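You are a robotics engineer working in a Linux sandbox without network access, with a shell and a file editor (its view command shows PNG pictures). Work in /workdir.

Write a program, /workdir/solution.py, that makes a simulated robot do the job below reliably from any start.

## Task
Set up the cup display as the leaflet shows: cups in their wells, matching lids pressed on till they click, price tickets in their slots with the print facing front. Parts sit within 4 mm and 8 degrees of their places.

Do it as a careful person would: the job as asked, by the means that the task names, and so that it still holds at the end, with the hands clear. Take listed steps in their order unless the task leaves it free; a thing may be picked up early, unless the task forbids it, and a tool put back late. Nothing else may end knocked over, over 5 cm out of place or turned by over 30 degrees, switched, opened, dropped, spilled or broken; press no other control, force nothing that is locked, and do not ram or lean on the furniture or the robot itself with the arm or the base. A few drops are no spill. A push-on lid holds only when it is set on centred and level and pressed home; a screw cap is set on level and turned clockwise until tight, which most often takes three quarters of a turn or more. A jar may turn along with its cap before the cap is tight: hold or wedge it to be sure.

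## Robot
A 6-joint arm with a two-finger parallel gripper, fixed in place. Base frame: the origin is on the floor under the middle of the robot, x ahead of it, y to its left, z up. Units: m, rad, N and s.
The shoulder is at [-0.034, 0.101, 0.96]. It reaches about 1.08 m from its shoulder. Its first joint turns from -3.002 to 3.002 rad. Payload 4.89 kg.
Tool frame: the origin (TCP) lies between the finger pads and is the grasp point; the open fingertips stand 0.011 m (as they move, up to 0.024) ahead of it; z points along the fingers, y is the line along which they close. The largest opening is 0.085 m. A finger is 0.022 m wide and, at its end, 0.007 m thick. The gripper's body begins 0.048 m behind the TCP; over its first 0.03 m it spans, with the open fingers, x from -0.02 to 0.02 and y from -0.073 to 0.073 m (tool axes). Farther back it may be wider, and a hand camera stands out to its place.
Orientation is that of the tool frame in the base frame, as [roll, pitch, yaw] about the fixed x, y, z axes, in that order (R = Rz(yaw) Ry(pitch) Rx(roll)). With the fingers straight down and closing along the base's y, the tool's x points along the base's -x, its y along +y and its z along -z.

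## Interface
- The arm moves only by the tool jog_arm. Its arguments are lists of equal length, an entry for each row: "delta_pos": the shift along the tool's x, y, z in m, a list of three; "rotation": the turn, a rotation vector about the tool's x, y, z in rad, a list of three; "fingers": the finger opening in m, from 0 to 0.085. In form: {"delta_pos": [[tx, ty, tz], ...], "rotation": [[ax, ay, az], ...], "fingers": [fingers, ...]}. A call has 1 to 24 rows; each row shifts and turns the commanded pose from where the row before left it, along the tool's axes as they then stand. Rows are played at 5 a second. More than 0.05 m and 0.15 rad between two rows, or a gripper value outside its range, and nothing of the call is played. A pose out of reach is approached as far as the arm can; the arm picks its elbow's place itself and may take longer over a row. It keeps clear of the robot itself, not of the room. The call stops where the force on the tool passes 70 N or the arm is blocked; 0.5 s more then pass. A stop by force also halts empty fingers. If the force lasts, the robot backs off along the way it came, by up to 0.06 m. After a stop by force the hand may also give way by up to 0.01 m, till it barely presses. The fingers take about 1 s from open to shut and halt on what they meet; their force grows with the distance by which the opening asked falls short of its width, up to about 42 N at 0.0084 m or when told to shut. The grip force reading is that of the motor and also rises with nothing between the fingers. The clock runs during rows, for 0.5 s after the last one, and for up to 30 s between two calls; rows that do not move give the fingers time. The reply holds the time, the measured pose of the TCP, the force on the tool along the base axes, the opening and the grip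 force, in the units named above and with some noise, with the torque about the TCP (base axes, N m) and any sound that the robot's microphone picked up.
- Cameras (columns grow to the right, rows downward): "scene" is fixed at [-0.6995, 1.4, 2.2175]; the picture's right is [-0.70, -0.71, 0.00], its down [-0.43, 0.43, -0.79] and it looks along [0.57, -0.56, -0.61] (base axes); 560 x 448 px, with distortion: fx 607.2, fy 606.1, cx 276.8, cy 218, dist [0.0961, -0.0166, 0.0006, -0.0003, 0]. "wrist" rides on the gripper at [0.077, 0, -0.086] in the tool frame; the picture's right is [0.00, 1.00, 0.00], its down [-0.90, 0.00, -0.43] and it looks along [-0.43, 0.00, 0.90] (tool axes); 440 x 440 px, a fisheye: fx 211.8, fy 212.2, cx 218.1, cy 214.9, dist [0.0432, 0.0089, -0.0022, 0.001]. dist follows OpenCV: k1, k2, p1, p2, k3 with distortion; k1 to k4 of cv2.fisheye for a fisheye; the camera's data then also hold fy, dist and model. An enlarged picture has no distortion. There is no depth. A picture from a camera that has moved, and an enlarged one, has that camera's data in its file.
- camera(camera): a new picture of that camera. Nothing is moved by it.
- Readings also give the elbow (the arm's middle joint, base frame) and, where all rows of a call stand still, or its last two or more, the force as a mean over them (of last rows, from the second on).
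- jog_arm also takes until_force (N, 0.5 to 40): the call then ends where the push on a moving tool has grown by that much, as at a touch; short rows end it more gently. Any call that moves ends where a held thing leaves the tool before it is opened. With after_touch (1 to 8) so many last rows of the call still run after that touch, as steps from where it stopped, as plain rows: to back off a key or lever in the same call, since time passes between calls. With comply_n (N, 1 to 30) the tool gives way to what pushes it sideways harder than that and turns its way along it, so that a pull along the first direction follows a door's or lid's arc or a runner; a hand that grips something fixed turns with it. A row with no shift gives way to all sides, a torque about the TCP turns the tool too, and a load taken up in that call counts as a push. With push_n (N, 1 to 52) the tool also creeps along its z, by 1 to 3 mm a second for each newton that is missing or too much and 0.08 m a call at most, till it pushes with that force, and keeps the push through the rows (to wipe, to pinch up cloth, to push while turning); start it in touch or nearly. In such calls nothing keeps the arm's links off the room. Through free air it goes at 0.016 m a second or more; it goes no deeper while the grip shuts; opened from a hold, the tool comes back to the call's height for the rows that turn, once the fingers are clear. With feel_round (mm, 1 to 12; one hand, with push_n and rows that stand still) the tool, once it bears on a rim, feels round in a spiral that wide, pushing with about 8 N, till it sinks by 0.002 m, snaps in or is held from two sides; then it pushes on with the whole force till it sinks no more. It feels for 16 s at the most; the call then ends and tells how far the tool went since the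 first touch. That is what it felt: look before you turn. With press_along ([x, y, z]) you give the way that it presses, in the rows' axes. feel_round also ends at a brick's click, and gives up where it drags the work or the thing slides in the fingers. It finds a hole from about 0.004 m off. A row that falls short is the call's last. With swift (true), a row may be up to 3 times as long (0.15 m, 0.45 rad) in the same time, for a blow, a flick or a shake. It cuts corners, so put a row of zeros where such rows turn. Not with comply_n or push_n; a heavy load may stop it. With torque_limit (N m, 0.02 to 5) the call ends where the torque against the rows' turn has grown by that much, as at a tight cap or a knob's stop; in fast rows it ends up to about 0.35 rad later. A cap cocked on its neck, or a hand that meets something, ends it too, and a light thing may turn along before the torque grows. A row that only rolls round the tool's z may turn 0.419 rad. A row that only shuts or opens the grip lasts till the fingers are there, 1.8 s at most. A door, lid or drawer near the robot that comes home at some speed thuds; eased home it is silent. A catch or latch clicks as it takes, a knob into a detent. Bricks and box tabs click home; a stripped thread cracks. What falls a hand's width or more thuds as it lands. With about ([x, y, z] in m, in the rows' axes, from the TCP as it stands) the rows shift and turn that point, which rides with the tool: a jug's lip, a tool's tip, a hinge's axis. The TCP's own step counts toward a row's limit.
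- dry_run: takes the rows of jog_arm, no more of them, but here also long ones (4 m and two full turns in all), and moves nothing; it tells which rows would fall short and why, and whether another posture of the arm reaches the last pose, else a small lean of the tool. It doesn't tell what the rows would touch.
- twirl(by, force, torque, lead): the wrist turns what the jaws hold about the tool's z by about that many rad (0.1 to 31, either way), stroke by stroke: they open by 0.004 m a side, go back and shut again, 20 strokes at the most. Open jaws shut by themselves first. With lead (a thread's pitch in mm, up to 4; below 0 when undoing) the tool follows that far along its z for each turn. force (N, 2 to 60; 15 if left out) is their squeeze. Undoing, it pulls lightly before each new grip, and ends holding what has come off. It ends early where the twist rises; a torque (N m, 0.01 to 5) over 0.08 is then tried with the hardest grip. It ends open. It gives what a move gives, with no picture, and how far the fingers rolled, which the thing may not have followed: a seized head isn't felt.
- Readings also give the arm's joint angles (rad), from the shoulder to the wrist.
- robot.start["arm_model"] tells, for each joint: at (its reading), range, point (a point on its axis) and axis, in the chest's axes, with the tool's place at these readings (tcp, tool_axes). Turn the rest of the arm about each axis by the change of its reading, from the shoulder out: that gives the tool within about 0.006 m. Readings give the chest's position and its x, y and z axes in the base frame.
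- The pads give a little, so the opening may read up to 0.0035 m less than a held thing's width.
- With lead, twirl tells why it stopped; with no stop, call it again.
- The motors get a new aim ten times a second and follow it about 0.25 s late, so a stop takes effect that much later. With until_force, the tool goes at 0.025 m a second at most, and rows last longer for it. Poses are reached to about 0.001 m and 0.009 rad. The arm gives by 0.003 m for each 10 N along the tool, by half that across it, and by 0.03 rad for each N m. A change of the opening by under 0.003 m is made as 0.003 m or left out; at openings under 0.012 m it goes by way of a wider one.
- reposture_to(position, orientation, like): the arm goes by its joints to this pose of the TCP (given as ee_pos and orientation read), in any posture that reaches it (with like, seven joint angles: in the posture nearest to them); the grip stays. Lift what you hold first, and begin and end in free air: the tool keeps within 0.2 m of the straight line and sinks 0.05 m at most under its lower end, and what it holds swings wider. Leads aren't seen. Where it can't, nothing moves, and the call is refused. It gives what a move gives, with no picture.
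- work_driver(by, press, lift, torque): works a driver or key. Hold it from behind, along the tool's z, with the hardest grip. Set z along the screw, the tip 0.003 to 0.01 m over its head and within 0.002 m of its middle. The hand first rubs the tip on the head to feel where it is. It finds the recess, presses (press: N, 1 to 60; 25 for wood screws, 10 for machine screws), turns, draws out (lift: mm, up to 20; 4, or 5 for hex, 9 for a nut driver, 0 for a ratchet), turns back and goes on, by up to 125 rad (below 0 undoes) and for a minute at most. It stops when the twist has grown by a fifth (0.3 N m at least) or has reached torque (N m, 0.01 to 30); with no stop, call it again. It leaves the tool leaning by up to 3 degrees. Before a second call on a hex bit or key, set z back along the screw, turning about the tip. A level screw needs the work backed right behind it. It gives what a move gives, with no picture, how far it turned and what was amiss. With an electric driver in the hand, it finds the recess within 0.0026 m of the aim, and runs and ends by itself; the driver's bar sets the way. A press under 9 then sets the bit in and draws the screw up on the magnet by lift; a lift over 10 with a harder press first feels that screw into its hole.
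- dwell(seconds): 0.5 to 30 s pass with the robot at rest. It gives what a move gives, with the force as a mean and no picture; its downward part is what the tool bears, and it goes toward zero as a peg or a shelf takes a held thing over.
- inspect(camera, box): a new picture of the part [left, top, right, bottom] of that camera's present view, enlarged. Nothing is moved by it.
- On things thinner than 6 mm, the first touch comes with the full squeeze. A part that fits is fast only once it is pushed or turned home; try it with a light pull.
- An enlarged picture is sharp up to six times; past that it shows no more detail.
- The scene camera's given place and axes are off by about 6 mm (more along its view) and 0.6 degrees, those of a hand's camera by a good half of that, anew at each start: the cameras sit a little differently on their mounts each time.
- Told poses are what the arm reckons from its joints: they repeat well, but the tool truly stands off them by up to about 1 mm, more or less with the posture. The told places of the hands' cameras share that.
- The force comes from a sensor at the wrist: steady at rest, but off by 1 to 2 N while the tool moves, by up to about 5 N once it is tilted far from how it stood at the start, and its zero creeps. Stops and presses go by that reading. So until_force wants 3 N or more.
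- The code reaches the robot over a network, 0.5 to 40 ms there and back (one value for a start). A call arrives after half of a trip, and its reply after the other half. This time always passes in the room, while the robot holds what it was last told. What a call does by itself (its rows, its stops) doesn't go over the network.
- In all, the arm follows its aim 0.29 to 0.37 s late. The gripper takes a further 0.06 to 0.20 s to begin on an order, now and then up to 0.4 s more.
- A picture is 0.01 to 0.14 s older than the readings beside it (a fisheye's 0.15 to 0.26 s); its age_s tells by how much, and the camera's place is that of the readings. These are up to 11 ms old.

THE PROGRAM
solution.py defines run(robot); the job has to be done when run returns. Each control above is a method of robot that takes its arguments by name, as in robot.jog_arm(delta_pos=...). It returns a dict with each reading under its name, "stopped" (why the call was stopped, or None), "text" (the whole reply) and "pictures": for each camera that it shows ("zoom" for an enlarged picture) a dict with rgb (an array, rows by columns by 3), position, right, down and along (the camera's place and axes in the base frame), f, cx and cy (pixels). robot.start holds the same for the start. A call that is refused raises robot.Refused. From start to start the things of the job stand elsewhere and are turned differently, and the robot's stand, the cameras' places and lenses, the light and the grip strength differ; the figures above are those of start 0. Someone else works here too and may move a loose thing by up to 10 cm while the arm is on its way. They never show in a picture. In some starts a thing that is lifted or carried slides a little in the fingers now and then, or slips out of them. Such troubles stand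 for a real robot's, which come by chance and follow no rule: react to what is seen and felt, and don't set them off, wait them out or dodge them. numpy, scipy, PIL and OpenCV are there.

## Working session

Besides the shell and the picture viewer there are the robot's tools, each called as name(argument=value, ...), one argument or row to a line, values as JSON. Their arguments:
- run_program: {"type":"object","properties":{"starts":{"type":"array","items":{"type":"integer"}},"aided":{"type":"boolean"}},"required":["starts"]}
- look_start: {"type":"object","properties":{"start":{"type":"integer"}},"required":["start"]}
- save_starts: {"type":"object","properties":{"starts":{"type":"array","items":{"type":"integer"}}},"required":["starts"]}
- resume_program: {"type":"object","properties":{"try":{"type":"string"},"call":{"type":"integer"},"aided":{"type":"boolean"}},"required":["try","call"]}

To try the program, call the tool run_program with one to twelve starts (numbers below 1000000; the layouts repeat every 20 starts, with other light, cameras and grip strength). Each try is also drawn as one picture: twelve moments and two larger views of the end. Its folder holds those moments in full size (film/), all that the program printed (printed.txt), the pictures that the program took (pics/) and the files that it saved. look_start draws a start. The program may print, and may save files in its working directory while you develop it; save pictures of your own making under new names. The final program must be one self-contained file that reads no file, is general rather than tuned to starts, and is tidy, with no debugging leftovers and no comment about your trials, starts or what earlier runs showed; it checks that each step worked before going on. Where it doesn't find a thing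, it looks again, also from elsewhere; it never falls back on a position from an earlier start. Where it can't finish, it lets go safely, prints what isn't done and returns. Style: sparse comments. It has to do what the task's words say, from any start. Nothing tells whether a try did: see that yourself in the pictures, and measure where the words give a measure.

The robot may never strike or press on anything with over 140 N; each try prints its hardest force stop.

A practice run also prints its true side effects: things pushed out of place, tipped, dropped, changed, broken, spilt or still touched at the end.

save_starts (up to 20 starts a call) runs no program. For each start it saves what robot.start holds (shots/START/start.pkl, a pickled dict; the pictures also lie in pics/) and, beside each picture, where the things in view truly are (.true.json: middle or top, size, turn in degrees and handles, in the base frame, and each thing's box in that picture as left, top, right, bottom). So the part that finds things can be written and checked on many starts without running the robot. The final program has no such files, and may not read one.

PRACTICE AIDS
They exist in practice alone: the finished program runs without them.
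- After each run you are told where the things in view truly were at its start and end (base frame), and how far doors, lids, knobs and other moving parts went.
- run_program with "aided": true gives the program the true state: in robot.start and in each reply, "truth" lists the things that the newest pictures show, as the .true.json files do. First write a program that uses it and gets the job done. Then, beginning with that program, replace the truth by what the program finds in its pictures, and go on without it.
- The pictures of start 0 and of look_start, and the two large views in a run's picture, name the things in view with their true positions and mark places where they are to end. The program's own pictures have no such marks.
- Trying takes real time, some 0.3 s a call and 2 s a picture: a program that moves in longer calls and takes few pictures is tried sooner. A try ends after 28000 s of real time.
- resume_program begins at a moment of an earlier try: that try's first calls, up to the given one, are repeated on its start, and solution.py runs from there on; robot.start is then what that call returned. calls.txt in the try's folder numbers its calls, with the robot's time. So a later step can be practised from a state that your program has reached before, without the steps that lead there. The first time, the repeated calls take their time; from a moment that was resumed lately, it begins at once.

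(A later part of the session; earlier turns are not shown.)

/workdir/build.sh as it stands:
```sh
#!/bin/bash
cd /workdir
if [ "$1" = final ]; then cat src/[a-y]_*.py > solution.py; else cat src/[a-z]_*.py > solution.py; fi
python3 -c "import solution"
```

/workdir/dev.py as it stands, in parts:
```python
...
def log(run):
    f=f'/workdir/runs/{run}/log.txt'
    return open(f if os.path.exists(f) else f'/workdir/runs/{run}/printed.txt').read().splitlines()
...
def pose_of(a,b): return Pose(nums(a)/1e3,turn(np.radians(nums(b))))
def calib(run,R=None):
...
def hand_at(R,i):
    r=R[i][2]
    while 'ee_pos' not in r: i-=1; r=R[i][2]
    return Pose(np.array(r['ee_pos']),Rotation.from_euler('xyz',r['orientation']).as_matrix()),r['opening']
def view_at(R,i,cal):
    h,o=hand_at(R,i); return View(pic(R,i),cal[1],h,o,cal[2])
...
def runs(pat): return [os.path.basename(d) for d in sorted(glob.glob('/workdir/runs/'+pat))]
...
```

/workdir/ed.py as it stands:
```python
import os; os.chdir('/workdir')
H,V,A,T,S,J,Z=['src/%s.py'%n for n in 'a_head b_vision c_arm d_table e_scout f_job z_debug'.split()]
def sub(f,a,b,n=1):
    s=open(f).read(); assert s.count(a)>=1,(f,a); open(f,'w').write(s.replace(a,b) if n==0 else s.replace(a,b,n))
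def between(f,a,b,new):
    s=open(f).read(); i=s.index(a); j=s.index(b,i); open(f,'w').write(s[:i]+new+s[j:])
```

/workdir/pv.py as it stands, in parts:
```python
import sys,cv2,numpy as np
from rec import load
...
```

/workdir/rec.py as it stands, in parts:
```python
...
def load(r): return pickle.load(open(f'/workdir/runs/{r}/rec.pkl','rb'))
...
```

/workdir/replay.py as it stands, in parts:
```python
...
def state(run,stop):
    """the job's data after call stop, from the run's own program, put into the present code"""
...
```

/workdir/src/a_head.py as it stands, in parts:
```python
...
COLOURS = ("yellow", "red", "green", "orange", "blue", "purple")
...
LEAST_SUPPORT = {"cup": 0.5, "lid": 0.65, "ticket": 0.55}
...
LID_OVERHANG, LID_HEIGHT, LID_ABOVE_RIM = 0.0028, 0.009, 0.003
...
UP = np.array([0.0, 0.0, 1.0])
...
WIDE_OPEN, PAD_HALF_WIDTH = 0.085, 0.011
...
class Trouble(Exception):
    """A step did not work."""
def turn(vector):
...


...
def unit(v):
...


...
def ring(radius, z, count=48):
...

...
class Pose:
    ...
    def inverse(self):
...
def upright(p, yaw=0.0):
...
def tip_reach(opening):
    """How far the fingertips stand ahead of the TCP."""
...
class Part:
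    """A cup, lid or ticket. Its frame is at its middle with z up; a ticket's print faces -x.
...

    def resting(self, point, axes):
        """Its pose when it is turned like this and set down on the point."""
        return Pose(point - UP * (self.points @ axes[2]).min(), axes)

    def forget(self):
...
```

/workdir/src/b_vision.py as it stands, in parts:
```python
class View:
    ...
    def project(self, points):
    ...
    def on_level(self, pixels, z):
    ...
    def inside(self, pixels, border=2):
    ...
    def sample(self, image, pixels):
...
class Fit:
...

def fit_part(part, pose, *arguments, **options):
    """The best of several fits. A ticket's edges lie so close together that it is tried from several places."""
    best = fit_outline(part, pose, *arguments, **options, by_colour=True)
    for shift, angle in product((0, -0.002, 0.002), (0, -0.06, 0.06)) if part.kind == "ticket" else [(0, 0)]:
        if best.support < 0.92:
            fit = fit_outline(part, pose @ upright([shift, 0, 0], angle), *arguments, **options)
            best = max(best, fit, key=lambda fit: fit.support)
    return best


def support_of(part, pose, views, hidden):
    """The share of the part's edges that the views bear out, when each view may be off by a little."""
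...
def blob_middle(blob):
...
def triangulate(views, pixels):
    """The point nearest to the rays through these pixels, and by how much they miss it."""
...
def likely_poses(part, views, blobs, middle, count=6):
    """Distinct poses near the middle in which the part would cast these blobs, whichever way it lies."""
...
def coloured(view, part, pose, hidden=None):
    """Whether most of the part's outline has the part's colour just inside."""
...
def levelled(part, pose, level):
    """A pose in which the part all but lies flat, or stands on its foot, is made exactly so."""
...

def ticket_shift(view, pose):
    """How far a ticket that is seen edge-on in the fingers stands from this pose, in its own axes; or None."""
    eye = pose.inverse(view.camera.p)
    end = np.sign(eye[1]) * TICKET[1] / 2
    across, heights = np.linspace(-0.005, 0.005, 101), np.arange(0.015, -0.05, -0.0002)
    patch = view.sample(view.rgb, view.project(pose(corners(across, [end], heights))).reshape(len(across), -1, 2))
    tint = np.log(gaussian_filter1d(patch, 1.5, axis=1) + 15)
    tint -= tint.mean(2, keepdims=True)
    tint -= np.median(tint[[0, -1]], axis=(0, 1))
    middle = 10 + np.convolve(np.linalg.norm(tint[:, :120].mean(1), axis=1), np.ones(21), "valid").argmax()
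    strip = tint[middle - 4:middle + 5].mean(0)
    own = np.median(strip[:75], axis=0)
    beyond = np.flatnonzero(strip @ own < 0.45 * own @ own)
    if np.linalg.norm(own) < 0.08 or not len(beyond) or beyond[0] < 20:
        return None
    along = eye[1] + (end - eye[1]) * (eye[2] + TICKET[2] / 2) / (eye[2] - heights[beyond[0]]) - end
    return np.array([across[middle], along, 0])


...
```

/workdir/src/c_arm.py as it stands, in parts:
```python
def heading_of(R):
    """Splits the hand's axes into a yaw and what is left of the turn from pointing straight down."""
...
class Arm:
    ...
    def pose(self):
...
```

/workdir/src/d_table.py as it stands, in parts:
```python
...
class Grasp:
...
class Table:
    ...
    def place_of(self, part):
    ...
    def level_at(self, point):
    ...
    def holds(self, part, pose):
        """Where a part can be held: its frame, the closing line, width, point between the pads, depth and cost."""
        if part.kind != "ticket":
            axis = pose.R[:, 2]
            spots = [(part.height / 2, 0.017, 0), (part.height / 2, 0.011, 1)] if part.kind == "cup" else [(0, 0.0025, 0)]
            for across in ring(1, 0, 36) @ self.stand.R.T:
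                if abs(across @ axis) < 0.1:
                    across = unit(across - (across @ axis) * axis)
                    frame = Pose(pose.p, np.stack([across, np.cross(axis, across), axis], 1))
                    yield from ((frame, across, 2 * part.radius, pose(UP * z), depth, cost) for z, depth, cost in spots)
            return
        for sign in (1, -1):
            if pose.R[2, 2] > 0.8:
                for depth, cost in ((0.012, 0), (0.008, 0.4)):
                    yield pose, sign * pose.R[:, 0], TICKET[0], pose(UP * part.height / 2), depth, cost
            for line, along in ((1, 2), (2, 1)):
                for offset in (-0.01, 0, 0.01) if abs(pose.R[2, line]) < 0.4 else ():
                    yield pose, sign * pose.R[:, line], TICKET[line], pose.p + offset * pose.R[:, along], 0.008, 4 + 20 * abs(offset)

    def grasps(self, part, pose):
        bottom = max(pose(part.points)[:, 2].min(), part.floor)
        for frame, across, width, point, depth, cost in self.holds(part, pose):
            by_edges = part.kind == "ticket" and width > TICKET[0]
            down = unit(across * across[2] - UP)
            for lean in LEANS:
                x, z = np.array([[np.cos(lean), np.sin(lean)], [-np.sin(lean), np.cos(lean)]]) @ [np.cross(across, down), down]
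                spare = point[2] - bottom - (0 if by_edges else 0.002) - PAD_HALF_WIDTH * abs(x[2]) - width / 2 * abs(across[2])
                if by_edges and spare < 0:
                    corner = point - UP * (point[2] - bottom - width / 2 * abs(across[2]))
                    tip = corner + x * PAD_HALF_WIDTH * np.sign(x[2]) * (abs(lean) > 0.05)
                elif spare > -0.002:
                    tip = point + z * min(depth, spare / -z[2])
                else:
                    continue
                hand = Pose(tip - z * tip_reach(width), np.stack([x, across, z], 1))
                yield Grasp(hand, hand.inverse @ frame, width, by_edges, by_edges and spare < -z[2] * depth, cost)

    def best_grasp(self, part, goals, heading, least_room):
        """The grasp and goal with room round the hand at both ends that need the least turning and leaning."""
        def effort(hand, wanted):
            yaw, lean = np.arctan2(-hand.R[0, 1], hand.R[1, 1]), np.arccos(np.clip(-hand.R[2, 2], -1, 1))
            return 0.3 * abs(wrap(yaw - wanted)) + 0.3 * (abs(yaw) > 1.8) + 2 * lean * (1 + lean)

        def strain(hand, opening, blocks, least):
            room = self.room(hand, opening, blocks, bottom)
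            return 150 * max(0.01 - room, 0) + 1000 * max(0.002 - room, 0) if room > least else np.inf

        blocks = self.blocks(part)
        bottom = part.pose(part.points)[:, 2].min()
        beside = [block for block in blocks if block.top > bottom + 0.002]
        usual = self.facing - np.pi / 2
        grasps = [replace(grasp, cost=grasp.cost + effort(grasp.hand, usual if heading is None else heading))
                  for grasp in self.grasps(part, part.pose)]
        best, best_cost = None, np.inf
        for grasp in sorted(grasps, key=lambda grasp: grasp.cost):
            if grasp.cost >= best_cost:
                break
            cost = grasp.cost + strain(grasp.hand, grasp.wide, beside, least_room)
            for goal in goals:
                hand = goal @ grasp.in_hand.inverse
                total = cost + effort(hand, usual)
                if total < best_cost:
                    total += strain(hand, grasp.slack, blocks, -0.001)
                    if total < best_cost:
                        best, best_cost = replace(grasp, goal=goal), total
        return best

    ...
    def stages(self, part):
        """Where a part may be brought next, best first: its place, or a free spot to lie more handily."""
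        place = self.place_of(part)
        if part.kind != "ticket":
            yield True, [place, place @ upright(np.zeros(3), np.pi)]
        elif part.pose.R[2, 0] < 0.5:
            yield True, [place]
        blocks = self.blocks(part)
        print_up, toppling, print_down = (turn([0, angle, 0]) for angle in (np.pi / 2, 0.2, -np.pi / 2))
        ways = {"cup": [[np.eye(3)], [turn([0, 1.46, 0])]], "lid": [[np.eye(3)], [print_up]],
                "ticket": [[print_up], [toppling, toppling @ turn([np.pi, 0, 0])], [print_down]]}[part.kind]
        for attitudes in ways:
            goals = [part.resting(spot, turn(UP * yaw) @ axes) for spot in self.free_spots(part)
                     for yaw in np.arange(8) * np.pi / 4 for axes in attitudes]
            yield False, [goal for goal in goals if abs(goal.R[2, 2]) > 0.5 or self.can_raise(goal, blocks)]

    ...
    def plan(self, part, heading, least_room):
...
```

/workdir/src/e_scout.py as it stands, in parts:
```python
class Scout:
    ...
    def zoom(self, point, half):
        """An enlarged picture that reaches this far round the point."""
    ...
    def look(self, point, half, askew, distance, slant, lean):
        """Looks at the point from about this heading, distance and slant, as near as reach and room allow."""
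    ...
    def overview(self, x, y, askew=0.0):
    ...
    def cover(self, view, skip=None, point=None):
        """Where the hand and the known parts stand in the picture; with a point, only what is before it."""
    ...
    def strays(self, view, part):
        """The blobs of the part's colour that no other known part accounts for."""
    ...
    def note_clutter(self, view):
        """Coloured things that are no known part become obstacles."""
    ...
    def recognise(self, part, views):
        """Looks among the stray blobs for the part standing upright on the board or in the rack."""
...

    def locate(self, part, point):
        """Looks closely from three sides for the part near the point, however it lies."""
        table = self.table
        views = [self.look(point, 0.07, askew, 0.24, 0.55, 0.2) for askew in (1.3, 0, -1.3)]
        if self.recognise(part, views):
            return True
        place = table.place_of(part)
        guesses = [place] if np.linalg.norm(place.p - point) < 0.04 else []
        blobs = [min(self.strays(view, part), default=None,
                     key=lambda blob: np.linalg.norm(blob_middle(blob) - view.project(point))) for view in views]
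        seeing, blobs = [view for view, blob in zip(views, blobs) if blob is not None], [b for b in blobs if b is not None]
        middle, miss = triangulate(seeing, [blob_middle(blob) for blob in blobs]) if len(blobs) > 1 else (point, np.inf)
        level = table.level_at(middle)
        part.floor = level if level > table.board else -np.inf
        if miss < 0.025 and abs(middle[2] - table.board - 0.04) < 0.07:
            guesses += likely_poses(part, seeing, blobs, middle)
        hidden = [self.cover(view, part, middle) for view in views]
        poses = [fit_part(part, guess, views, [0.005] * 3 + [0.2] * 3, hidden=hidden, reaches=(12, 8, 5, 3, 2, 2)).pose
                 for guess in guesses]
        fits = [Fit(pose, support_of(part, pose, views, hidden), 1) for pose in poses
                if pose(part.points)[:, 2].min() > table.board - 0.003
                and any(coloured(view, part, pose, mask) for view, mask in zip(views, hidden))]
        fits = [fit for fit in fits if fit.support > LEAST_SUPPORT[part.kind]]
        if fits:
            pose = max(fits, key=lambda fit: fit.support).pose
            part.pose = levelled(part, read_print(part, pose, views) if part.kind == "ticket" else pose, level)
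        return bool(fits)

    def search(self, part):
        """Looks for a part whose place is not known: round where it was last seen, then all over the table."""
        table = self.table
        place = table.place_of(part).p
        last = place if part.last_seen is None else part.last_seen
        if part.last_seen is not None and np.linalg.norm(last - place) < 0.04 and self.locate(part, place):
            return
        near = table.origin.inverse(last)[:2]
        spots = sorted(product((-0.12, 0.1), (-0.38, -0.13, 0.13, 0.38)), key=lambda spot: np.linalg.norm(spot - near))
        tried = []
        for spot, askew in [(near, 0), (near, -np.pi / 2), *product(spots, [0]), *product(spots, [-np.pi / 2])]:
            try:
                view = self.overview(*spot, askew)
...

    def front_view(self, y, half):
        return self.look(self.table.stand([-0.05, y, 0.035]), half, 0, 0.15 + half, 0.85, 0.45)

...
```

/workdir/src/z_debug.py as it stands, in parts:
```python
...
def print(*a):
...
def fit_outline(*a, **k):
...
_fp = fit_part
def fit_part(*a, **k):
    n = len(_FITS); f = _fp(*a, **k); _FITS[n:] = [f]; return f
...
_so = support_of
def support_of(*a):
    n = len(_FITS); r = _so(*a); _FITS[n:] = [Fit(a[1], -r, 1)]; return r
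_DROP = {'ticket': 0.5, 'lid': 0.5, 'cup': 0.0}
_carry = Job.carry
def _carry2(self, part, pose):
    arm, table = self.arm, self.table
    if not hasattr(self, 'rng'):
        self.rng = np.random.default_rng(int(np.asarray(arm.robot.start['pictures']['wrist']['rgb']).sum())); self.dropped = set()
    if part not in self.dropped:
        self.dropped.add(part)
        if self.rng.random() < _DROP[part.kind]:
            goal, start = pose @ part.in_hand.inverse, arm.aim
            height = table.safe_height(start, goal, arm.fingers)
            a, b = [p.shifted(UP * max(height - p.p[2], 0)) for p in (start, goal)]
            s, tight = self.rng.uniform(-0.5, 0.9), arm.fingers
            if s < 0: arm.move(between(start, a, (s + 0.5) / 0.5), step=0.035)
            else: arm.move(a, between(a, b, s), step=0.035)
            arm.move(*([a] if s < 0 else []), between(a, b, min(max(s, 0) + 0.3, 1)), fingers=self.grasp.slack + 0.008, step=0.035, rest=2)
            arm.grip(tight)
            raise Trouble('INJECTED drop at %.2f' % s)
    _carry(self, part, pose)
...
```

```bash
cd /workdir && python3 rec.py 016_start7 256 265 | cut -c1-260; grep survey runs/016_*/log.txt | cut -c1-200; python3 pv.py 3 0.8 016_start7 258 408 292
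```

```text
256 inspect {'camera': 'wrist', 'box': [153, 131, 279, 258]}
257 t416.3 rows 12 d [-71.9   8.8  52. ] f0.0700 {} -> [ 616.8 -262.2  810.7] F [1.4, 0.9, 3.8] T [-0.5, 0.12, 0.19] w 0.0699 0.0  
258 inspect {'camera': 'wrist', 'box': [167, 213, 269, 316]}
259 t417.8 rows 3 d [-8.8 -1.9  5.2] f0.0540 {} -> [ 614.9 -263.6  800.4] F [1.0, 1.0, 4.0] T [-0.52, 0.12, 0.13] w 0.054 0.1  
260 t420.1 rows 8 d [-29.5  -2.3  23.4] f0.0540 {'until_force': 5} -> [ 614.8 -263.3  762.6] F [1.3, 1.4, 4.3] T [-0.59, 0.13, 0.17] w 0.054 0.0  
261 t422.5 rows 13 d [-10.2  -0.8   8.1] f0.0540 {'until_force': 3} -> [ 614.5 -263.7  755.4] F [0.8, 0.8, 4.2] T [-0.46, 0.11, 0.13] w 0.054 0.1 stopped in row 10: the force on the tool changed by as much  
262 t423.5 rows 2 d [ 0.8  0.1 -0.7] f0.0540 {} -> [ 614.5 -263.7  756.1] F [1.1, 0.6, 3.2] T [-0.4, 0.09, 0.15] w 0.054 0.1  
263 t425.3 rows 4 d [0. 0. 0.] f0.0400 {} -> [ 614.5 -263.7  756.1] F [1.1, 0.3, 3.2] T [-0.36, 0.1, 0.16] w 0.0399 0.1  
264 t426.9 rows 3 d [0. 0. 0.] f0.0540 {} -> [ 614.5 -263.6  756.1] F [0.6, 0.7, 3.3] T [-0.42, 0.06, 0.1] w 0.054 0.2  

runs/016_start11/log.txt:  [23 32s] survey [771.97 132.26 734.39] [0.1 0.  0.1] mount [-2.81 -1.45  0.47  7.37  2.62  2.17] white [102.99 102.33  94.7 ]
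runs/016_start3/log.txt:  [23 32s] survey [770.4  -17.36 732.88] [-0.   0.3 -0. ] mount [ 0.73 -4.26  1.42 -1.77 -3.23  4.37] white [102.72 101.02  96.27]
runs/016_start5/log.txt:  [23 32s] survey [621.03 132.36 733.93] [ 0.   0.2 -0. ] mount [ 1.96 -1.38 -6.37  3.83 -3.47 -2.04] white [100.87 102.49  96.66]
runs/016_start7/log.txt:  [23 31s] survey [771.32  32.49 735.32] [0.  0.1 0.1] mount [-1.19  1.52 -0.7  -0.69  2.78  3.16] white [102.39 100.18  97.49]
```

View /workdir/tmp/v.png

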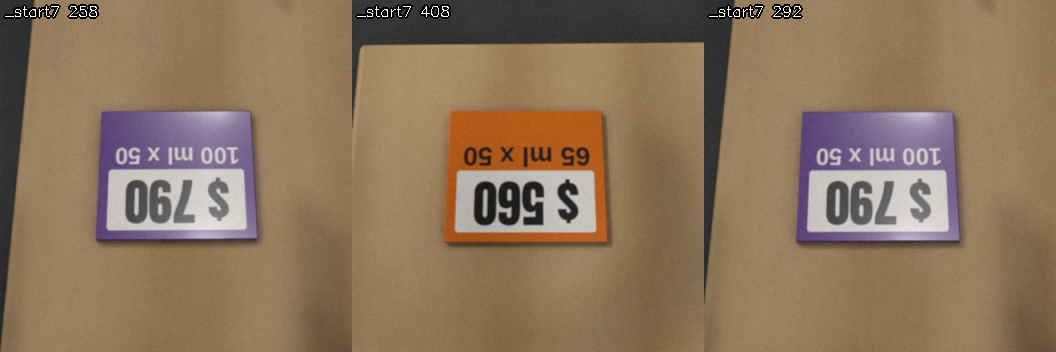

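```bash
cd /workdir && cat > t20.py <<'E'
from dev import *
for run in runs(sys.argv[1]):
    R=load(run)
    for l in log(run):
        m=re.search(r'\[(\d+) \d+s\] close_on (\w+) w (\S+)',l)
        if not m: continue
        i=int(m.group(1))-(m.group(2)=='False')
        if not (R[i-2][1].get('until_force')==3): continue
        h=[hand_at(R,k)[0] for k in (i-3,i-2,i-1,i)]
        print(run,i,m.group(2),'z',[round(x.p[2]*1e3,1).item() for x in h],'lean %.0f roll %.1f'%(-np.degrees(heading_of(h[-1].R)[1][1]),np.degrees(h[-1].R[2,1])),'Fz',[R[k][2]['contact_force'][2] for k in (i-3,i-2,i-1,i)],'w',R[i][2]['opening'],R[i][2]['finger_force'],(R[i-2][2]['stopped'] or '')[:18])
E
python3 t20.py '01[56]_*' | head -60
```

```text
015_start17 318 True z [758.6, 752.4, 754.1, 754.3] lean -0 roll -0.0 Fz [-0.3, 0.3, -0.2, 0.0] w 0.044 16.1 stopped in row 9: 
015_start17 338 False z [758.3, 755.8, 757.0, 757.2] lean -43 roll -3.2 Fz [1.2, 2.1, 1.8, 2.5] w 0.0404 0.2 stopped in row 5: 
015_start17 353 True z [758.9, 754.3, 755.2, 755.7] lean -43 roll 0.0 Fz [1.6, 1.9, 1.8, 1.0] w 0.044 20.1 stopped in row 7: 
015_start17 429 True z [757.6, 752.3, 754.0, 754.1] lean -0 roll 0.2 Fz [0.8, 0.8, 0.1, 0.3] w 0.044 16.5 stopped in row 9: 
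015_start17 449 True z [758.9, 754.3, 755.4, 755.8] lean -43 roll -0.2 Fz [1.9, 2.0, 0.6, 0.9] w 0.044 22.4 stopped in row 8: 
015_start17 483 True z [771.3, 765.1, 765.9, 766.0] lean 43 roll -0.1 Fz [0.7, -0.3, -0.7, -0.7] w 0.044 19.1 stopped in row 10:
015_start17 503 True z [760.6, 754.2, 755.3, 755.7] lean -43 roll 0.2 Fz [1.5, 1.9, 1.4, 1.2] w 0.044 20.2 stopped in row 9: 
015_start3 335 False z [756.2, 755.4, 756.5, 757.4] lean 34 roll 2.2 Fz [-0.3, -0.3, -1.1, -0.5] w 0.0396 0.0 stopped in row 3: 
015_start3 375 True z [754.7, 754.7, 755.6, 756.1] lean 34 roll 0.9 Fz [1.3, 1.0, -0.4, 1.2] w 0.0435 6.2 stopped in row 3: 
015_start3 397 False z [758.2, 755.2, 756.5, 756.9] lean -43 roll -3.5 Fz [-0.1, 0.4, -0.4, 1.1] w 0.0405 0.3 stopped in row 6: 
015_start3 412 False z [757.8, 755.5, 756.6, 756.8] lean -43 roll -3.5 Fz [0.1, 0.8, 0.3, 1.3] w 0.0405 0.3 stopped in row 5: 
015_start3 427 False z [757.9, 755.6, 756.5, 756.7] lean -43 roll -3.3 Fz [0.8, 1.3, -0.1, 0.8] w 0.0405 0.3 stopped in row 5: 
015_start3 442 False z [757.7, 755.5, 756.5, 756.8] lean -43 roll -3.4 Fz [0.9, 0.9, 0.2, 1.5] w 0.0405 0.5 stopped in row 5: 
015_start3 457 False z [757.3, 755.7, 756.7, 756.9] lean -43 roll -3.7 Fz [0.7, 1.3, 0.2, 1.0] w 0.0405 0.6 stopped in row 4: 
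015_start3 472 False z [758.1, 755.6, 756.4, 756.8] lean -43 roll -3.4 Fz [0.8, 1.1, 0.4, 2.1] w 0.0405 0.6 stopped in row 5: 
015_start3 487 False z [758.2, 755.4, 756.4, 756.6] lean -43 roll -3.3 Fz [0.4, 0.8, 0.1, 1.4] w 0.0405 0.5 stopped in row 5: 
015_start3 532 True z [756.0, 751.7, 752.7, 753.8] lean -0 roll -0.1 Fz [0.8, 0.5, -0.4, 0.2] w 0.0435 5.6 stopped in row 8: 
015_start3 552 True z [758.8, 753.7, 754.8, 755.1] lean -43 roll 0.1 Fz [0.7, 1.0, 0.1, 1.3] w 0.044 7.3 stopped in row 9: 
015_start3 569 False z [757.7, 755.4, 756.6, 756.8] lean -43 roll -3.3 Fz [0.1, 1.3, 0.5, 1.1] w 0.0405 0.9 stopped in row 5: 
015_start3 583 False z [757.7, 755.5, 756.6, 756.9] lean -43 roll -3.3 Fz [-0.2, 0.2, -0.2, 0.9] w 0.0405 0.4 stopped in row 5: 
015_start3 597 False z [758.0, 755.6, 756.5, 756.7] lean -43 roll -3.3 Fz [0.3, 0.6, 0.0, 0.4] w 0.0405 0.2 stopped in row 5: 
015_start3 611 False z [757.7, 755.5, 756.6, 756.8] lean -43 roll -3.3 Fz [0.6, 0.6, 0.3, 1.0] w 0.0405 0.4 stopped in row 5: 
015_start3 625 False z [757.5, 755.5, 756.4, 757.1] lean -43 roll -3.7 Fz [0.3, 0.1, 0.0, 0.7] w 0.0405 0.6 stopped in row 5: 
015_start3 639 False z [757.8, 755.6, 756.6, 756.8] lean -43 roll -3.5 Fz [0.1, 0.6, -0.2, 0.5] w 0.0405 0.1 stopped in row 5: 
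015_start3 653 False z [757.5, 755.7, 756.6, 756.7] lean -43 roll -3.4 Fz [0.0, 0.7, -0.1, 0.7] w 0.0405 0.2 stopped in row 4: 
015_start3 667 True z [759.6, 751.8, 753.0, 753.5] lean -43 roll 3.3 Fz [0.1, 0.7, -0.1, 3.1] w 0.044 8.6 stopped in row 10:
015_start5 227 True z [760.2, 752.3, 754.0, 754.1] lean -0 roll 0.1 Fz [0.1, 0.3, -0.7, -0.5] w 0.0439 10.0 stopped in row 10:
015_start5 243 True z [759.5, 752.5, 754.3, 754.4] lean -0 roll 0.2 Fz [-0.4, -0.1, -0.7, -0.2] w 0.0439 10.1 stopped in row 10:
015_start5 263 True z [759.8, 754.3, 755.5, 755.7] lean -43 roll 0.2 Fz [-2.1, -1.3, -2.2, -1.6] w 0.0439 12.2 stopped in row 8: 
016_start11 366 True z [763.2, 752.3, 754.1, 754.4] lean -0 roll -0.1 Fz [1.5, 2.2, 1.8, 1.2] w 0.0439 10.5 stopped in row 13:
016_start11 387 False z [758.1, 752.7, 753.3, 753.3] lean -63 roll 3.5 Fz [1.0, 1.7, 0.7, 1.1] w 0.04 0.3 stopped in row 9: 
016_start11 404 False z [758.6, 752.7, 753.9, 753.9] lean -63 roll 3.4 Fz [1.1, 1.9, 0.8, 0.9] w 0.04 0.1 stopped in row 9: 
016_start11 421 False z [758.4, 752.6, 753.6, 753.6] lean -63 roll 3.3 Fz [0.5, 1.7, 0.8, 0.9] w 0.04 0.1 stopped in row 9: 
016_start11 438 True z [758.4, 751.1, 751.9, 751.9] lean -63 roll -0.0 Fz [0.7, 1.7, 0.9, 0.8] w 0.0439 11.3 stopped in row 11:
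016_start3 426 True z [764.3, 754.1, 755.2, 755.9] lean 34 roll 0.0 Fz [-0.6, 0.0, -0.5, -0.1] w 0.044 7.9 stopped in row 12:
016_start3 450 True z [763.7, 753.7, 754.6, 755.0] lean -43 roll 0.0 Fz [0.6, 0.9, 0.4, 0.0] w 0.044 8.1 stopped in row 13:
016_start5 297 True z [764.5, 752.3, 754.4, 754.6] lean -0 roll -0.5 Fz [-0.7, 0.1, -0.5, 2.5] w 0.0436 10.4 stopped in row 13:
016_start5 319 True z [762.2, 754.5, 755.5, 756.0] lean -43 roll -0.3 Fz [0.3, 0.7, 0.2, 0.0] w 0.0439 13.3 stopped in row 11:
016_start7 241 True z [764.4, 752.6, 754.5, 754.6] lean -0 roll 0.0 Fz [-0.4, 0.2, -0.5, -0.5] w 0.0441 10.5 stopped in row 13:
016_start7 263 False z [762.6, 755.4, 756.1, 756.1] lean -51 roll 3.3 Fz [4.3, 4.2, 3.2, 3.2] w 0.0399 0.1 stopped in row 10:
016_start7 280 False z [762.7, 755.3, 756.4, 756.4] lean -52 roll -3.4 Fz [3.9, 4.2, 3.3, 3.4] w 0.0399 0.1 stopped in row 9: 
016_start7 319 False z [762.3, 755.3, 756.3, 756.4] lean -52 roll 3.3 Fz [4.0, 4.4, 4.0, 4.1] w 0.0399 0.1 stopped in row 9: 
016_start7 392 True z [765.0, 752.7, 754.5, 754.5] lean 0 roll 0.1 Fz [-0.5, 0.7, -0.1, -0.1] w 0.0441 11.6 stopped in row 13:
016_start7 545 False z [761.8, 755.0, 756.1, 756.2] lean -52 roll 3.3 Fz [4.5, 4.8, 4.3, 4.6] w 0.0403 0.1 stopped in row 11:
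016_start7 584 False z [762.5, 755.1, 756.3, 756.4] lean -52 roll 3.5 Fz [4.7, 5.3, 4.5, 5.0] w 0.0403 0.2 stopped in row 10:
016_start7 611 False z [762.3, 755.1, 756.2, 756.2] lean -51 roll 3.4 Fz [4.0, 4.8, 4.6, 4.6] w 0.0403 0.0 stopped in row 9: 
016_start7 628 False z [761.9, 755.1, 756.3, 756.3] lean -51 roll -3.4 Fz [4.1, 4.9, 3.9, 3.7] w 0.0403 0.0 stopped in row 9: 
016_start7 732 False z [762.1, 755.2, 756.3, 756.3] lean -51 roll 3.4 Fz [3.6, 5.3, 3.8, 3.6] w 0.0403 0.0 stopped in row 9: 
016_start7 759 False z [762.9, 755.2, 756.1, 756.1] lean -51 roll 3.3 Fz [4.4, 5.5, 4.7, 4.6] w 0.0403 0.1 stopped in row 10:
016_start7 787 True z [762.2, 753.3, 754.4, 754.5] lean -52 roll -0.1 Fz [3.4, 4.5, 3.8, 4.0] w 0.0441 15.3 stopped in row 12:
016_start7 836 False z [763.0, 755.6, 756.4, 756.4] lean -51 roll -3.4 Fz [4.3, 4.8, 4.1, 4.5] w 0.0403 0.1 stopped in row 9: 
```

```bash
cd /workdir && python3 - <<'E'
from dev import *
for run in runs('01[456]_*'):
    c=calib(run); L=log(run); sh={'cup':[],'lid':[],'ticket':[]}; k=None
    for l in L:
        m=re.search(r'\] pick \w+ (\w+)',l)
        if m: k=m.group(1)
        m=re.search(r'sink short (\S+)',l)
        if m and float(m.group(1))<4.5: sh[k].append(float(m.group(1)))
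    print(run,'z %.1f'%(c[0].p[2]*1e3),'mount',c[1]*1e3,{k:(min(v),max(v)) for k,v in sh.items()})
E
python3 pv.py 3 0.8 016_start11 157 248 563
```

```text
014_start17 z 733.2 mount [-2.5   4.86  9.8  -3.74 -7.17  4.31] {'cup': (0.4, 1.1), 'lid': (0.2, 0.9), 'ticket': (-0.9, -0.4)}
014_start18 z 733.8 mount [ 1.08  2.56  5.95  0.74  2.93 -0.24] {'cup': (-0.1, 1.5), 'lid': (0.5, 1.1), 'ticket': (-0.7, -0.1)}
014_start19 z 733.7 mount [ -0.23  -1.57  -3.2   -7.27 -10.68  -0.42] {'cup': (-0.0, 1.3), 'lid': (0.2, 1.1), 'ticket': (-0.8, -0.1)}
014_start21 z 733.0 mount [-1.1  -3.87 -0.17 -5.28 -2.61 -0.27] {'cup': (-0.6, 0.9), 'lid': (0.0, 0.7), 'ticket': (-0.7, -0.3)}
014_start22 z 734.2 mount [-3.78  2.81 -3.18 -2.18 -4.18  3.39] {'cup': (0.4, 1.1), 'lid': (0.2, 1.2), 'ticket': (-0.8, -0.3)}
014_start23 z 732.0 mount [ 2.67  3.03 -7.74 -2.44  0.07 -2.94] {'cup': (0.1, 1.5), 'lid': (0.4, 1.2), 'ticket': (-1.0, -0.0)}
014_start24 z 733.6 mount [-1.01 -0.42  5.53  7.61  4.01  0.31] {'cup': (-0.0, 1.1), 'lid': (0.3, 1.2), 'ticket': (-0.7, -0.2)}
014_start25 z 733.8 mount [ 0.65  0.15 -1.28 -2.62 -3.6   3.71] {'cup': (0.4, 1.2), 'lid': (0.4, 1.0), 'ticket': (-0.6, 4.2)}
015_start17 z 733.2 mount [-2.47  4.8   9.77 -3.69 -7.17  4.33] {'cup': (0.2, 0.9), 'lid': (-0.2, 1.2), 'ticket': (-1.2, 0.1)}
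015_start2 z 733.8 mount [ 1.23  1.13 -0.36 -5.38  2.16  2.91] {'cup': (0.5, 1.1), 'lid': (0.2, 0.8), 'ticket': (-0.8, 1.6)}
015_start3 z 732.3 mount [ 0.33 -4.96  1.93 -3.31 -1.77  4.47] {'cup': (0.2, 1.2), 'lid': (0.5, 1.1), 'ticket': (-1.1, -0.4)}
015_start5 z 734.3 mount [ 1.91 -1.09 -6.71  4.   -3.58 -1.6 ] {'cup': (0.4, 1.2), 'lid': (0.4, 1.2), 'ticket': (-0.9, -0.0)}
016_start11 z 734.4 mount [-2.81 -1.45  0.47  7.37  2.62  2.17] {'cup': (0.1, 1.2), 'lid': (0.2, 1.2), 'ticket': (-1.2, 0.2)}
016_start3 z 732.9 mount [ 0.73 -4.26  1.42 -1.77 -3.23  4.37] {'cup': (0.3, 1.2), 'lid': (0.4, 1.2), 'ticket': (-0.8, -0.5)}
016_start5 z 733.9 mount [ 1.96 -1.38 -6.37  3.83 -3.47 -2.04] {'cup': (0.2, 1.2), 'lid': (-4.5, 1.3), 'ticket': (-1.5, 1.8)}
016_start7 z 735.3 mount [-1.19  1.52 -0.7  -0.69  2.78  3.16] {'cup': (0.3, 1.3), 'lid': (0.1, 1.1), 'ticket': (-1.0, -0.5)}
```

View /workdir/tmp/v.png

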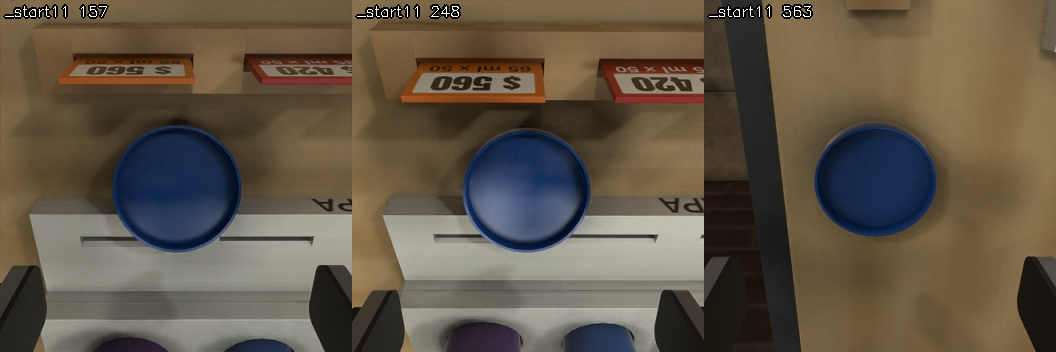

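```bash
cd /workdir && cat > t21.py <<'E'
from dev import *
rs=np.arange(0.0002,0.0085,0.0006)
def prof(v,p,pose):
    out=[]
    for d in rs:
        at=v.project(pose(ring(p.radius-d,LID_HEIGHT/2)))
        out.append(v.sample(v.rgb,at).max(1))
    return np.array(out)
print(rs*1e3)
for run in runs('01[46]_*'):
    R=load(run); cal=calib(run,R); o=[]
    for l in log(run):
        m=re.search(r'\[(\d+) \d+s\] confirm (\w+) lid True sup \[(.*?)\] \[(.*?)\] \[(.*?)\]',l)
        if not m: continue
        p=Part('lid',COLOURS.index(m.group(2))); pose=pose_of(m.group(4),m.group(5)); v=view_at(R,int(m.group(1)),cal)
        P=prof(v,p,pose)+5
        ratio=np.median(P[1:3].max(0)/P[4:6].mean(0))
        o.append('%s%.2f'%(m.group(2)[0],ratio))
        if run in('016_start11',) and m.group(2) in ('blue','green'): print(m.group(1),m.group(2),np.median(P/P[-1],axis=1))
    print(run,*o)
E
python3 t21.py
```

```text
[0.2 0.8 1.4 2.  2.6 3.2 3.8 4.4 5.  5.6 6.2 6.8 7.4 8. ]
014_start17 p0.99 b0.98 o0.99 g1.00 r0.99 y1.00
014_start18 p0.99 b1.00 o0.99 g1.00 r0.99 y1.01
014_start19 p0.99 b0.99 o0.99 o1.00 g1.01 r0.99 y1.01
014_start21 p0.99 b0.99 o0.99 g1.01 r1.00 y1.01
014_start22 p0.98 b0.97 o0.99 g1.01 r0.99 y1.00
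014_start23 p0.99 b0.99 o1.00 o0.99 g1.01 r1.00 y1.01
014_start24 p0.98 b0.99 o0.99 g1.00 r0.99 y1.02
014_start25 p0.98 b0.99 o0.99 g1.00 r1.00 y1.00
139 blue [0.95 0.92 1.02 1.02 1.03 1.03 1.02 1.02 0.89 0.91 0.98 0.98 0.99 1.  ]
157 blue [0.76 0.82 0.81 0.86 0.9  0.92 0.95 0.95 0.97 0.97 0.98 0.98 0.99 1.  ]
175 green [1.05 0.99 1.04 1.04 1.03 1.03 1.02 1.03 0.88 0.91 0.98 0.98 0.99 1.  ]
187 green [1.03 0.99 1.01 1.02 1.02 1.02 1.02 1.02 0.87 0.91 0.98 0.98 0.99 1.  ]
248 blue [0.71 0.74 0.81 0.85 0.91 0.93 0.95 0.96 0.97 0.98 0.98 0.99 0.99 1.  ]
478 blue [1.08 1.1  1.02 0.85 0.84 0.86 0.88 0.86 0.87 0.87 0.88 0.95 0.98 1.  ]
563 blue [1.07 1.1  1.07 0.87 0.85 0.86 0.87 0.87 0.86 0.85 0.88 0.96 0.97 1.  ]
643 blue [1.07 1.1  1.08 0.85 0.86 0.87 0.87 0.87 0.89 0.85 0.87 0.95 0.97 1.  ]
718 blue [1.08 1.1  1.03 0.84 0.86 0.87 0.86 0.87 0.89 0.85 0.87 0.93 0.97 1.  ]
016_start11 p0.99 p0.98 b0.99 b0.95 o0.99 g1.00 g1.00 r0.99 r1.00 y1.01 b0.95 b1.33 b1.34 b1.31 b1.32
016_start3 p0.99 b0.99 b1.00 b1.00 o0.99 g1.00 g1.00 r0.99 y1.01 y1.01
016_start5 p0.99 p0.98 b0.99 o0.99 g1.00 r1.00 y1.00 y1.01
016_start7 p0.99 b0.99 o0.99 o0.99 g1.00 g1.01 r0.99 y1.01
```

```bash
cd /workdir && python3 - <<'E'
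from ed import *
between(V,'def fit_part(','def support_of(','''def fit_part(part, pose, *arguments, **options):
    """The best of several fits. Seen from above, a standing ticket's edges lie so close that it is tried from several places."""
    best = fit_outline(part, pose, *arguments, **options, by_colour=True)
    for shift, angle in product((0, -0.002, 0.002), (0, -0.06, 0.06)) if part.stands_on_edge(pose) else [(0, 0)]:
        if best.support < 0.92:
            fit = fit_outline(part, pose @ upright([shift, 0, 0], angle), *arguments, **options)
            best = max(best, fit, key=lambda fit: fit.support)
    return best


''')
sub(H,'''    def resting(self''','''    def stands_on_edge(self, pose):
        return self.kind == "ticket" and pose.R[2, 2] > 0.8

    def resting(self''')
sub(T,'''            if pose.R[2, 2] > 0.8:''','''            if part.stands_on_edge(pose):''')
sub(V,'''def ticket_shift(''','''def read_lid(part, pose, views):
    """Of a lid's two like poses the one that fits its looks: on its hollow side the rim is lighter than the inside."""
    view = max(views, key=lambda view: abs(unit(pose.inverse(view.camera.p))[2]))
    over = Pose(np.zeros(3), np.diag([1.0, -1.0, -1.0]))
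    pose = pose if pose.inverse(view.camera.p)[2] > 0 else pose @ over
    rings = np.stack([ring(part.radius - inset, LID_HEIGHT / 2) for inset in (0.0008, 0.0014, 0.0026, 0.0032)])
    light = view.sample(view.rgb, view.project(pose(rings))).max(2) + 5
    return pose @ over if np.median(light[:2].max(0) / light[2:].mean(0)) > 1.12 else pose


def right_way_round(part, pose, views):
    return pose if part.kind == "cup" else (read_lid if part.kind == "lid" else read_print)(part, pose, views)


def ticket_shift(''')
between(S,'    def locate(self','    def front_view(','''    def locate(self, part, point):
        """Looks closely from three sides for the part near the point, however it lies."""
        table = self.table
        views = [self.look(point, 0.07, askew, 0.24, 0.55, 0.2) for askew in (1.3, 0, -1.3)]
        place = table.place_of(part)
        guesses = [place] if np.linalg.norm(place.p - point) < 0.04 else []
        if self.recognise(part, views):
            if support_of(part, part.pose, views, [self.cover(view, part, part.pose.p) for view in views]) > 0.8:
                part.pose = right_way_round(part, part.pose, views)
                return True
            guesses.append(part.pose)
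            part.forget()
        blobs = [min(self.strays(view, part), default=None,
                     key=lambda blob: np.linalg.norm(blob_middle(blob) - view.project(point))) for view in views]
        seeing, blobs = [view for view, blob in zip(views, blobs) if blob is not None], [b for b in blobs if b is not None]
        middle, miss = triangulate(seeing, [blob_middle(blob) for blob in blobs]) if len(blobs) > 1 else (point, np.inf)
        level = table.level_at(middle)
        part.floor = level if level > table.board else -np.inf
        if miss < 0.025 and abs(middle[2] - table.board - 0.04) < 0.07:
            guesses += likely_poses(part, seeing, blobs, middle)
        hidden = [self.cover(view, part, middle) for view in views]
        poses = [fit_part(part, guess, views, [0.005] * 3 + [0.2] * 3, hidden=hidden, reaches=(12, 8, 5, 3, 2, 2)).pose
                 for guess in guesses]
        fits = [Fit(pose, support_of(part, pose, views, hidden), 1) for pose in poses
                if pose(part.points)[:, 2].min() > table.board - 0.003
                and any(coloured(view, part, pose, mask) for view, mask in zip(views, hidden))]
        best = max(fits, key=lambda fit: fit.support, default=None)
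        if best and best.support > LEAST_SUPPORT[part.kind]:
            part.pose = levelled(part, right_way_round(part, best.pose, views), level)
        return part.pose is not None

    def search(self, part):
        """Looks for a part whose place is not known: round where it was last seen, then all over the table."""
        table = self.table
        place = table.place_of(part).p
        last = place if part.last_seen is None else part.last_seen
        if part.last_seen is not None and np.linalg.norm(last - place) < 0.04 and self.locate(part, place):
            return
        near = table.origin.inverse(last)[:2]
        spots = sorted(product((-0.12, 0.1), (-0.38, -0.13, 0.13, 0.38)), key=lambda spot: np.linalg.norm(spot - near))
        tried = []
        for spot, askew in [(near, 0), (near, -np.pi / 2), *product(spots, [0]), *product(spots, [-np.pi / 2])]:
            with suppress(Trouble):
                view = self.overview(*spot, askew)
                points = [view.on_level(blob_middle(blob), table.board + 0.015) for blob in self.strays(view, part)]
                for point in sorted(points, key=lambda point: np.linalg.norm(point - last))[:3]:
                    if sum(np.linalg.norm(point - other) < 0.03 for other in tried) < 2:
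                        tried.append(point)
                        if self.locate(part, point):
                            self.note_clutter(view)
                            return
        raise Trouble("it was not found")

    def confirm(self, part, trusted):
        """Measures a resting part from where the hand is; says whether it is there."""
        view = self.zoom(part.pose.p, 0.045 if part.kind == "ticket" else 0.075)
        for attempt in range(2):
            standing = part.stands_on_edge(part.pose)
            spread = (0.004, 0.004, 0.0004, 0.003, 0.05, 0.05) if standing else (0.004, 0.004, 0.0004, 0.001, 0.001, 0.05)
            fit = fit_part(part, part.pose, [view], spread, part.pose.R if standing else np.eye(3),
                           hidden=[self.cover(view, part, part.pose.p)], reaches=(9, 6, 4, 2.5, 2))
            if fit.support > (LEAST_SUPPORT[part.kind] if coloured(view, part, fit.pose) else 0.85):
                part.pose = fit.pose
                if part.kind != "ticket":
                    self.note_clutter(view)
                return True
            if trusted:
                return coloured(view, part, part.pose)
            if attempt or part.kind == "ticket" or not self.recognise(part, [view]):
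                return False

''')
between(T,'''                if by_edges and spare < 0:''','''    def best_grasp''','''                cornered = spare < (0 if by_edges else -0.002)
                if not cornered:
                    tip = point + z * min(depth, spare / -z[2])
                elif by_edges or part.kind == "lid":
                    corner = point - UP * (point[2] - bottom - width / 2 * abs(across[2]))
                    tip = corner + x * PAD_HALF_WIDTH * np.sign(x[2]) * (abs(lean) > 0.05)
                else:
                    continue
                hand = Pose(tip - z * tip_reach(width), np.stack([x, across, z], 1))
                touches_down = cornered or by_edges and spare < -z[2] * depth
                yield Grasp(hand, hand.inverse @ frame, width, by_edges, touches_down, cost)

''')
sub(T,'''{"cup": [[np.eye(3)], [turn([0, 1.46, 0])]], "lid": [[np.eye(3)], [print_up]],''','''{"cup": [[np.eye(3)], [turn([1.46, 0, 0])]], "lid": [[np.eye(3)], [turn([np.pi / 2, 0, 0])]],''')
sub(Z,"_DROP = {'ticket': 0.5, 'lid': 0.5, 'cup': 0.0}","_DROP = {'ticket': 0.4, 'lid': 0.5, 'cup': 0.4}")
sub(Z,"s, tight = self.rng.uniform(-0.5, 0.9), arm.fingers","s, tight = self.rng.uniform(-0.2, 0.9), arm.fingers")
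E
cat > t19.py <<'E'
from dev import *
from replay import state
import time
job,R,cal=state('016_start11',563); tb=job.table; p=tb.lids[4]
def show(p):
    t=time.time(); g=tb.plan(p,None,0.002); h=g.goal@g.in_hand.inverse
    print(p.name,'final',g.final,'pick',np.degrees(heading_of(g.hand.R)[0]).round(),np.degrees(heading_of(g.hand.R)[1]).round(),g.touches_down,'put',np.degrees(heading_of(h.R)[0]).round(),np.degrees(heading_of(h.R)[1]).round(),(g.goal.p*1e3).round(),g.goal.R[:,2],'%.1fs'%(time.time()-t)); return g
p.pose=Pose(p.pose.p,np.diag([1.,-1,-1])); p.floor=-np.inf
for k in range(4):
    g=show(p)
    if g.final: break
    p.pose=g.goal
p.pose=None
for i in (4,5): tb.lids[i].pose=None
p=tb.cups[4]; p.placed=False; p.floor=-np.inf; p.pose=p.resting(np.r_[p.home.p[:2],tb.board],np.diag([1.,-1,-1]))
for k in range(4):
    g=show(p)
    if g.final: break
    p.pose=g.goal
E
python3 t19.py; ./build.sh
```

```text
blue lid final False pick -90.0 [ 0. 43. -0.] True put -90.0 [  0. -47.   0.] [638. 407. 763.] [ 0. -1.  0.] 2.8s
blue lid final True pick -90.0 [-0. 52.  0.] False put -90.0 [ -0. -38.  -0.] [772.  30. 810.] [ 0. -0.  1.] 0.1sTraceback (most recent call last):
  File "/workdir/t19.py", line 17, in <module>
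    g=show(p)
  File "/workdir/t19.py", line 6, in show
    t=time.time(); g=tb.plan(p,None,0.002); h=g.goal@g.in_hand.inverse
                     ~~~~~~~^^^^^^^^^^^^^^
  File "sol", line 1075, in plan
dev.Trouble: the hand has no room to take it
```

```bash
cd /workdir && python3 - <<'E'
from ed import *
between(T,'''                if not cornered:''','''                hand = Pose(tip''','''                if cornered:
                    corner = point - UP * (point[2] - bottom - width / 2 * abs(across[2]))
                    tip = corner + x * PAD_HALF_WIDTH * np.sign(x[2]) * (abs(lean) > 0.05)
                else:
                    tip = point + z * min(depth, spare / -z[2])
''')
E
python3 t19.py; ./build.sh
```

```text
blue lid final False pick -90.0 [ 0. 43. -0.] True put -90.0 [  0. -47.   0.] [638. 407. 763.] [ 0. -1.  0.] 2.8s
blue lid final True pick -90.0 [-0. 52.  0.] False put -90.0 [ -0. -38.  -0.] [772.  30. 810.] [ 0. -0.  1.] 0.1s
blue cup final False pick -90.0 [ 0. 52. -0.] True put -90.0 [  0. -45.   0.] [638. 407. 757.] [ 0.   -0.99  0.11] 3.6s
blue cup final True pick -90.0 [ 0. 52. -0.] False put -90.0 [ -0. -32.  -0.] [772.  30. 784.] [ 0. -0.  1.] 0.1s
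```

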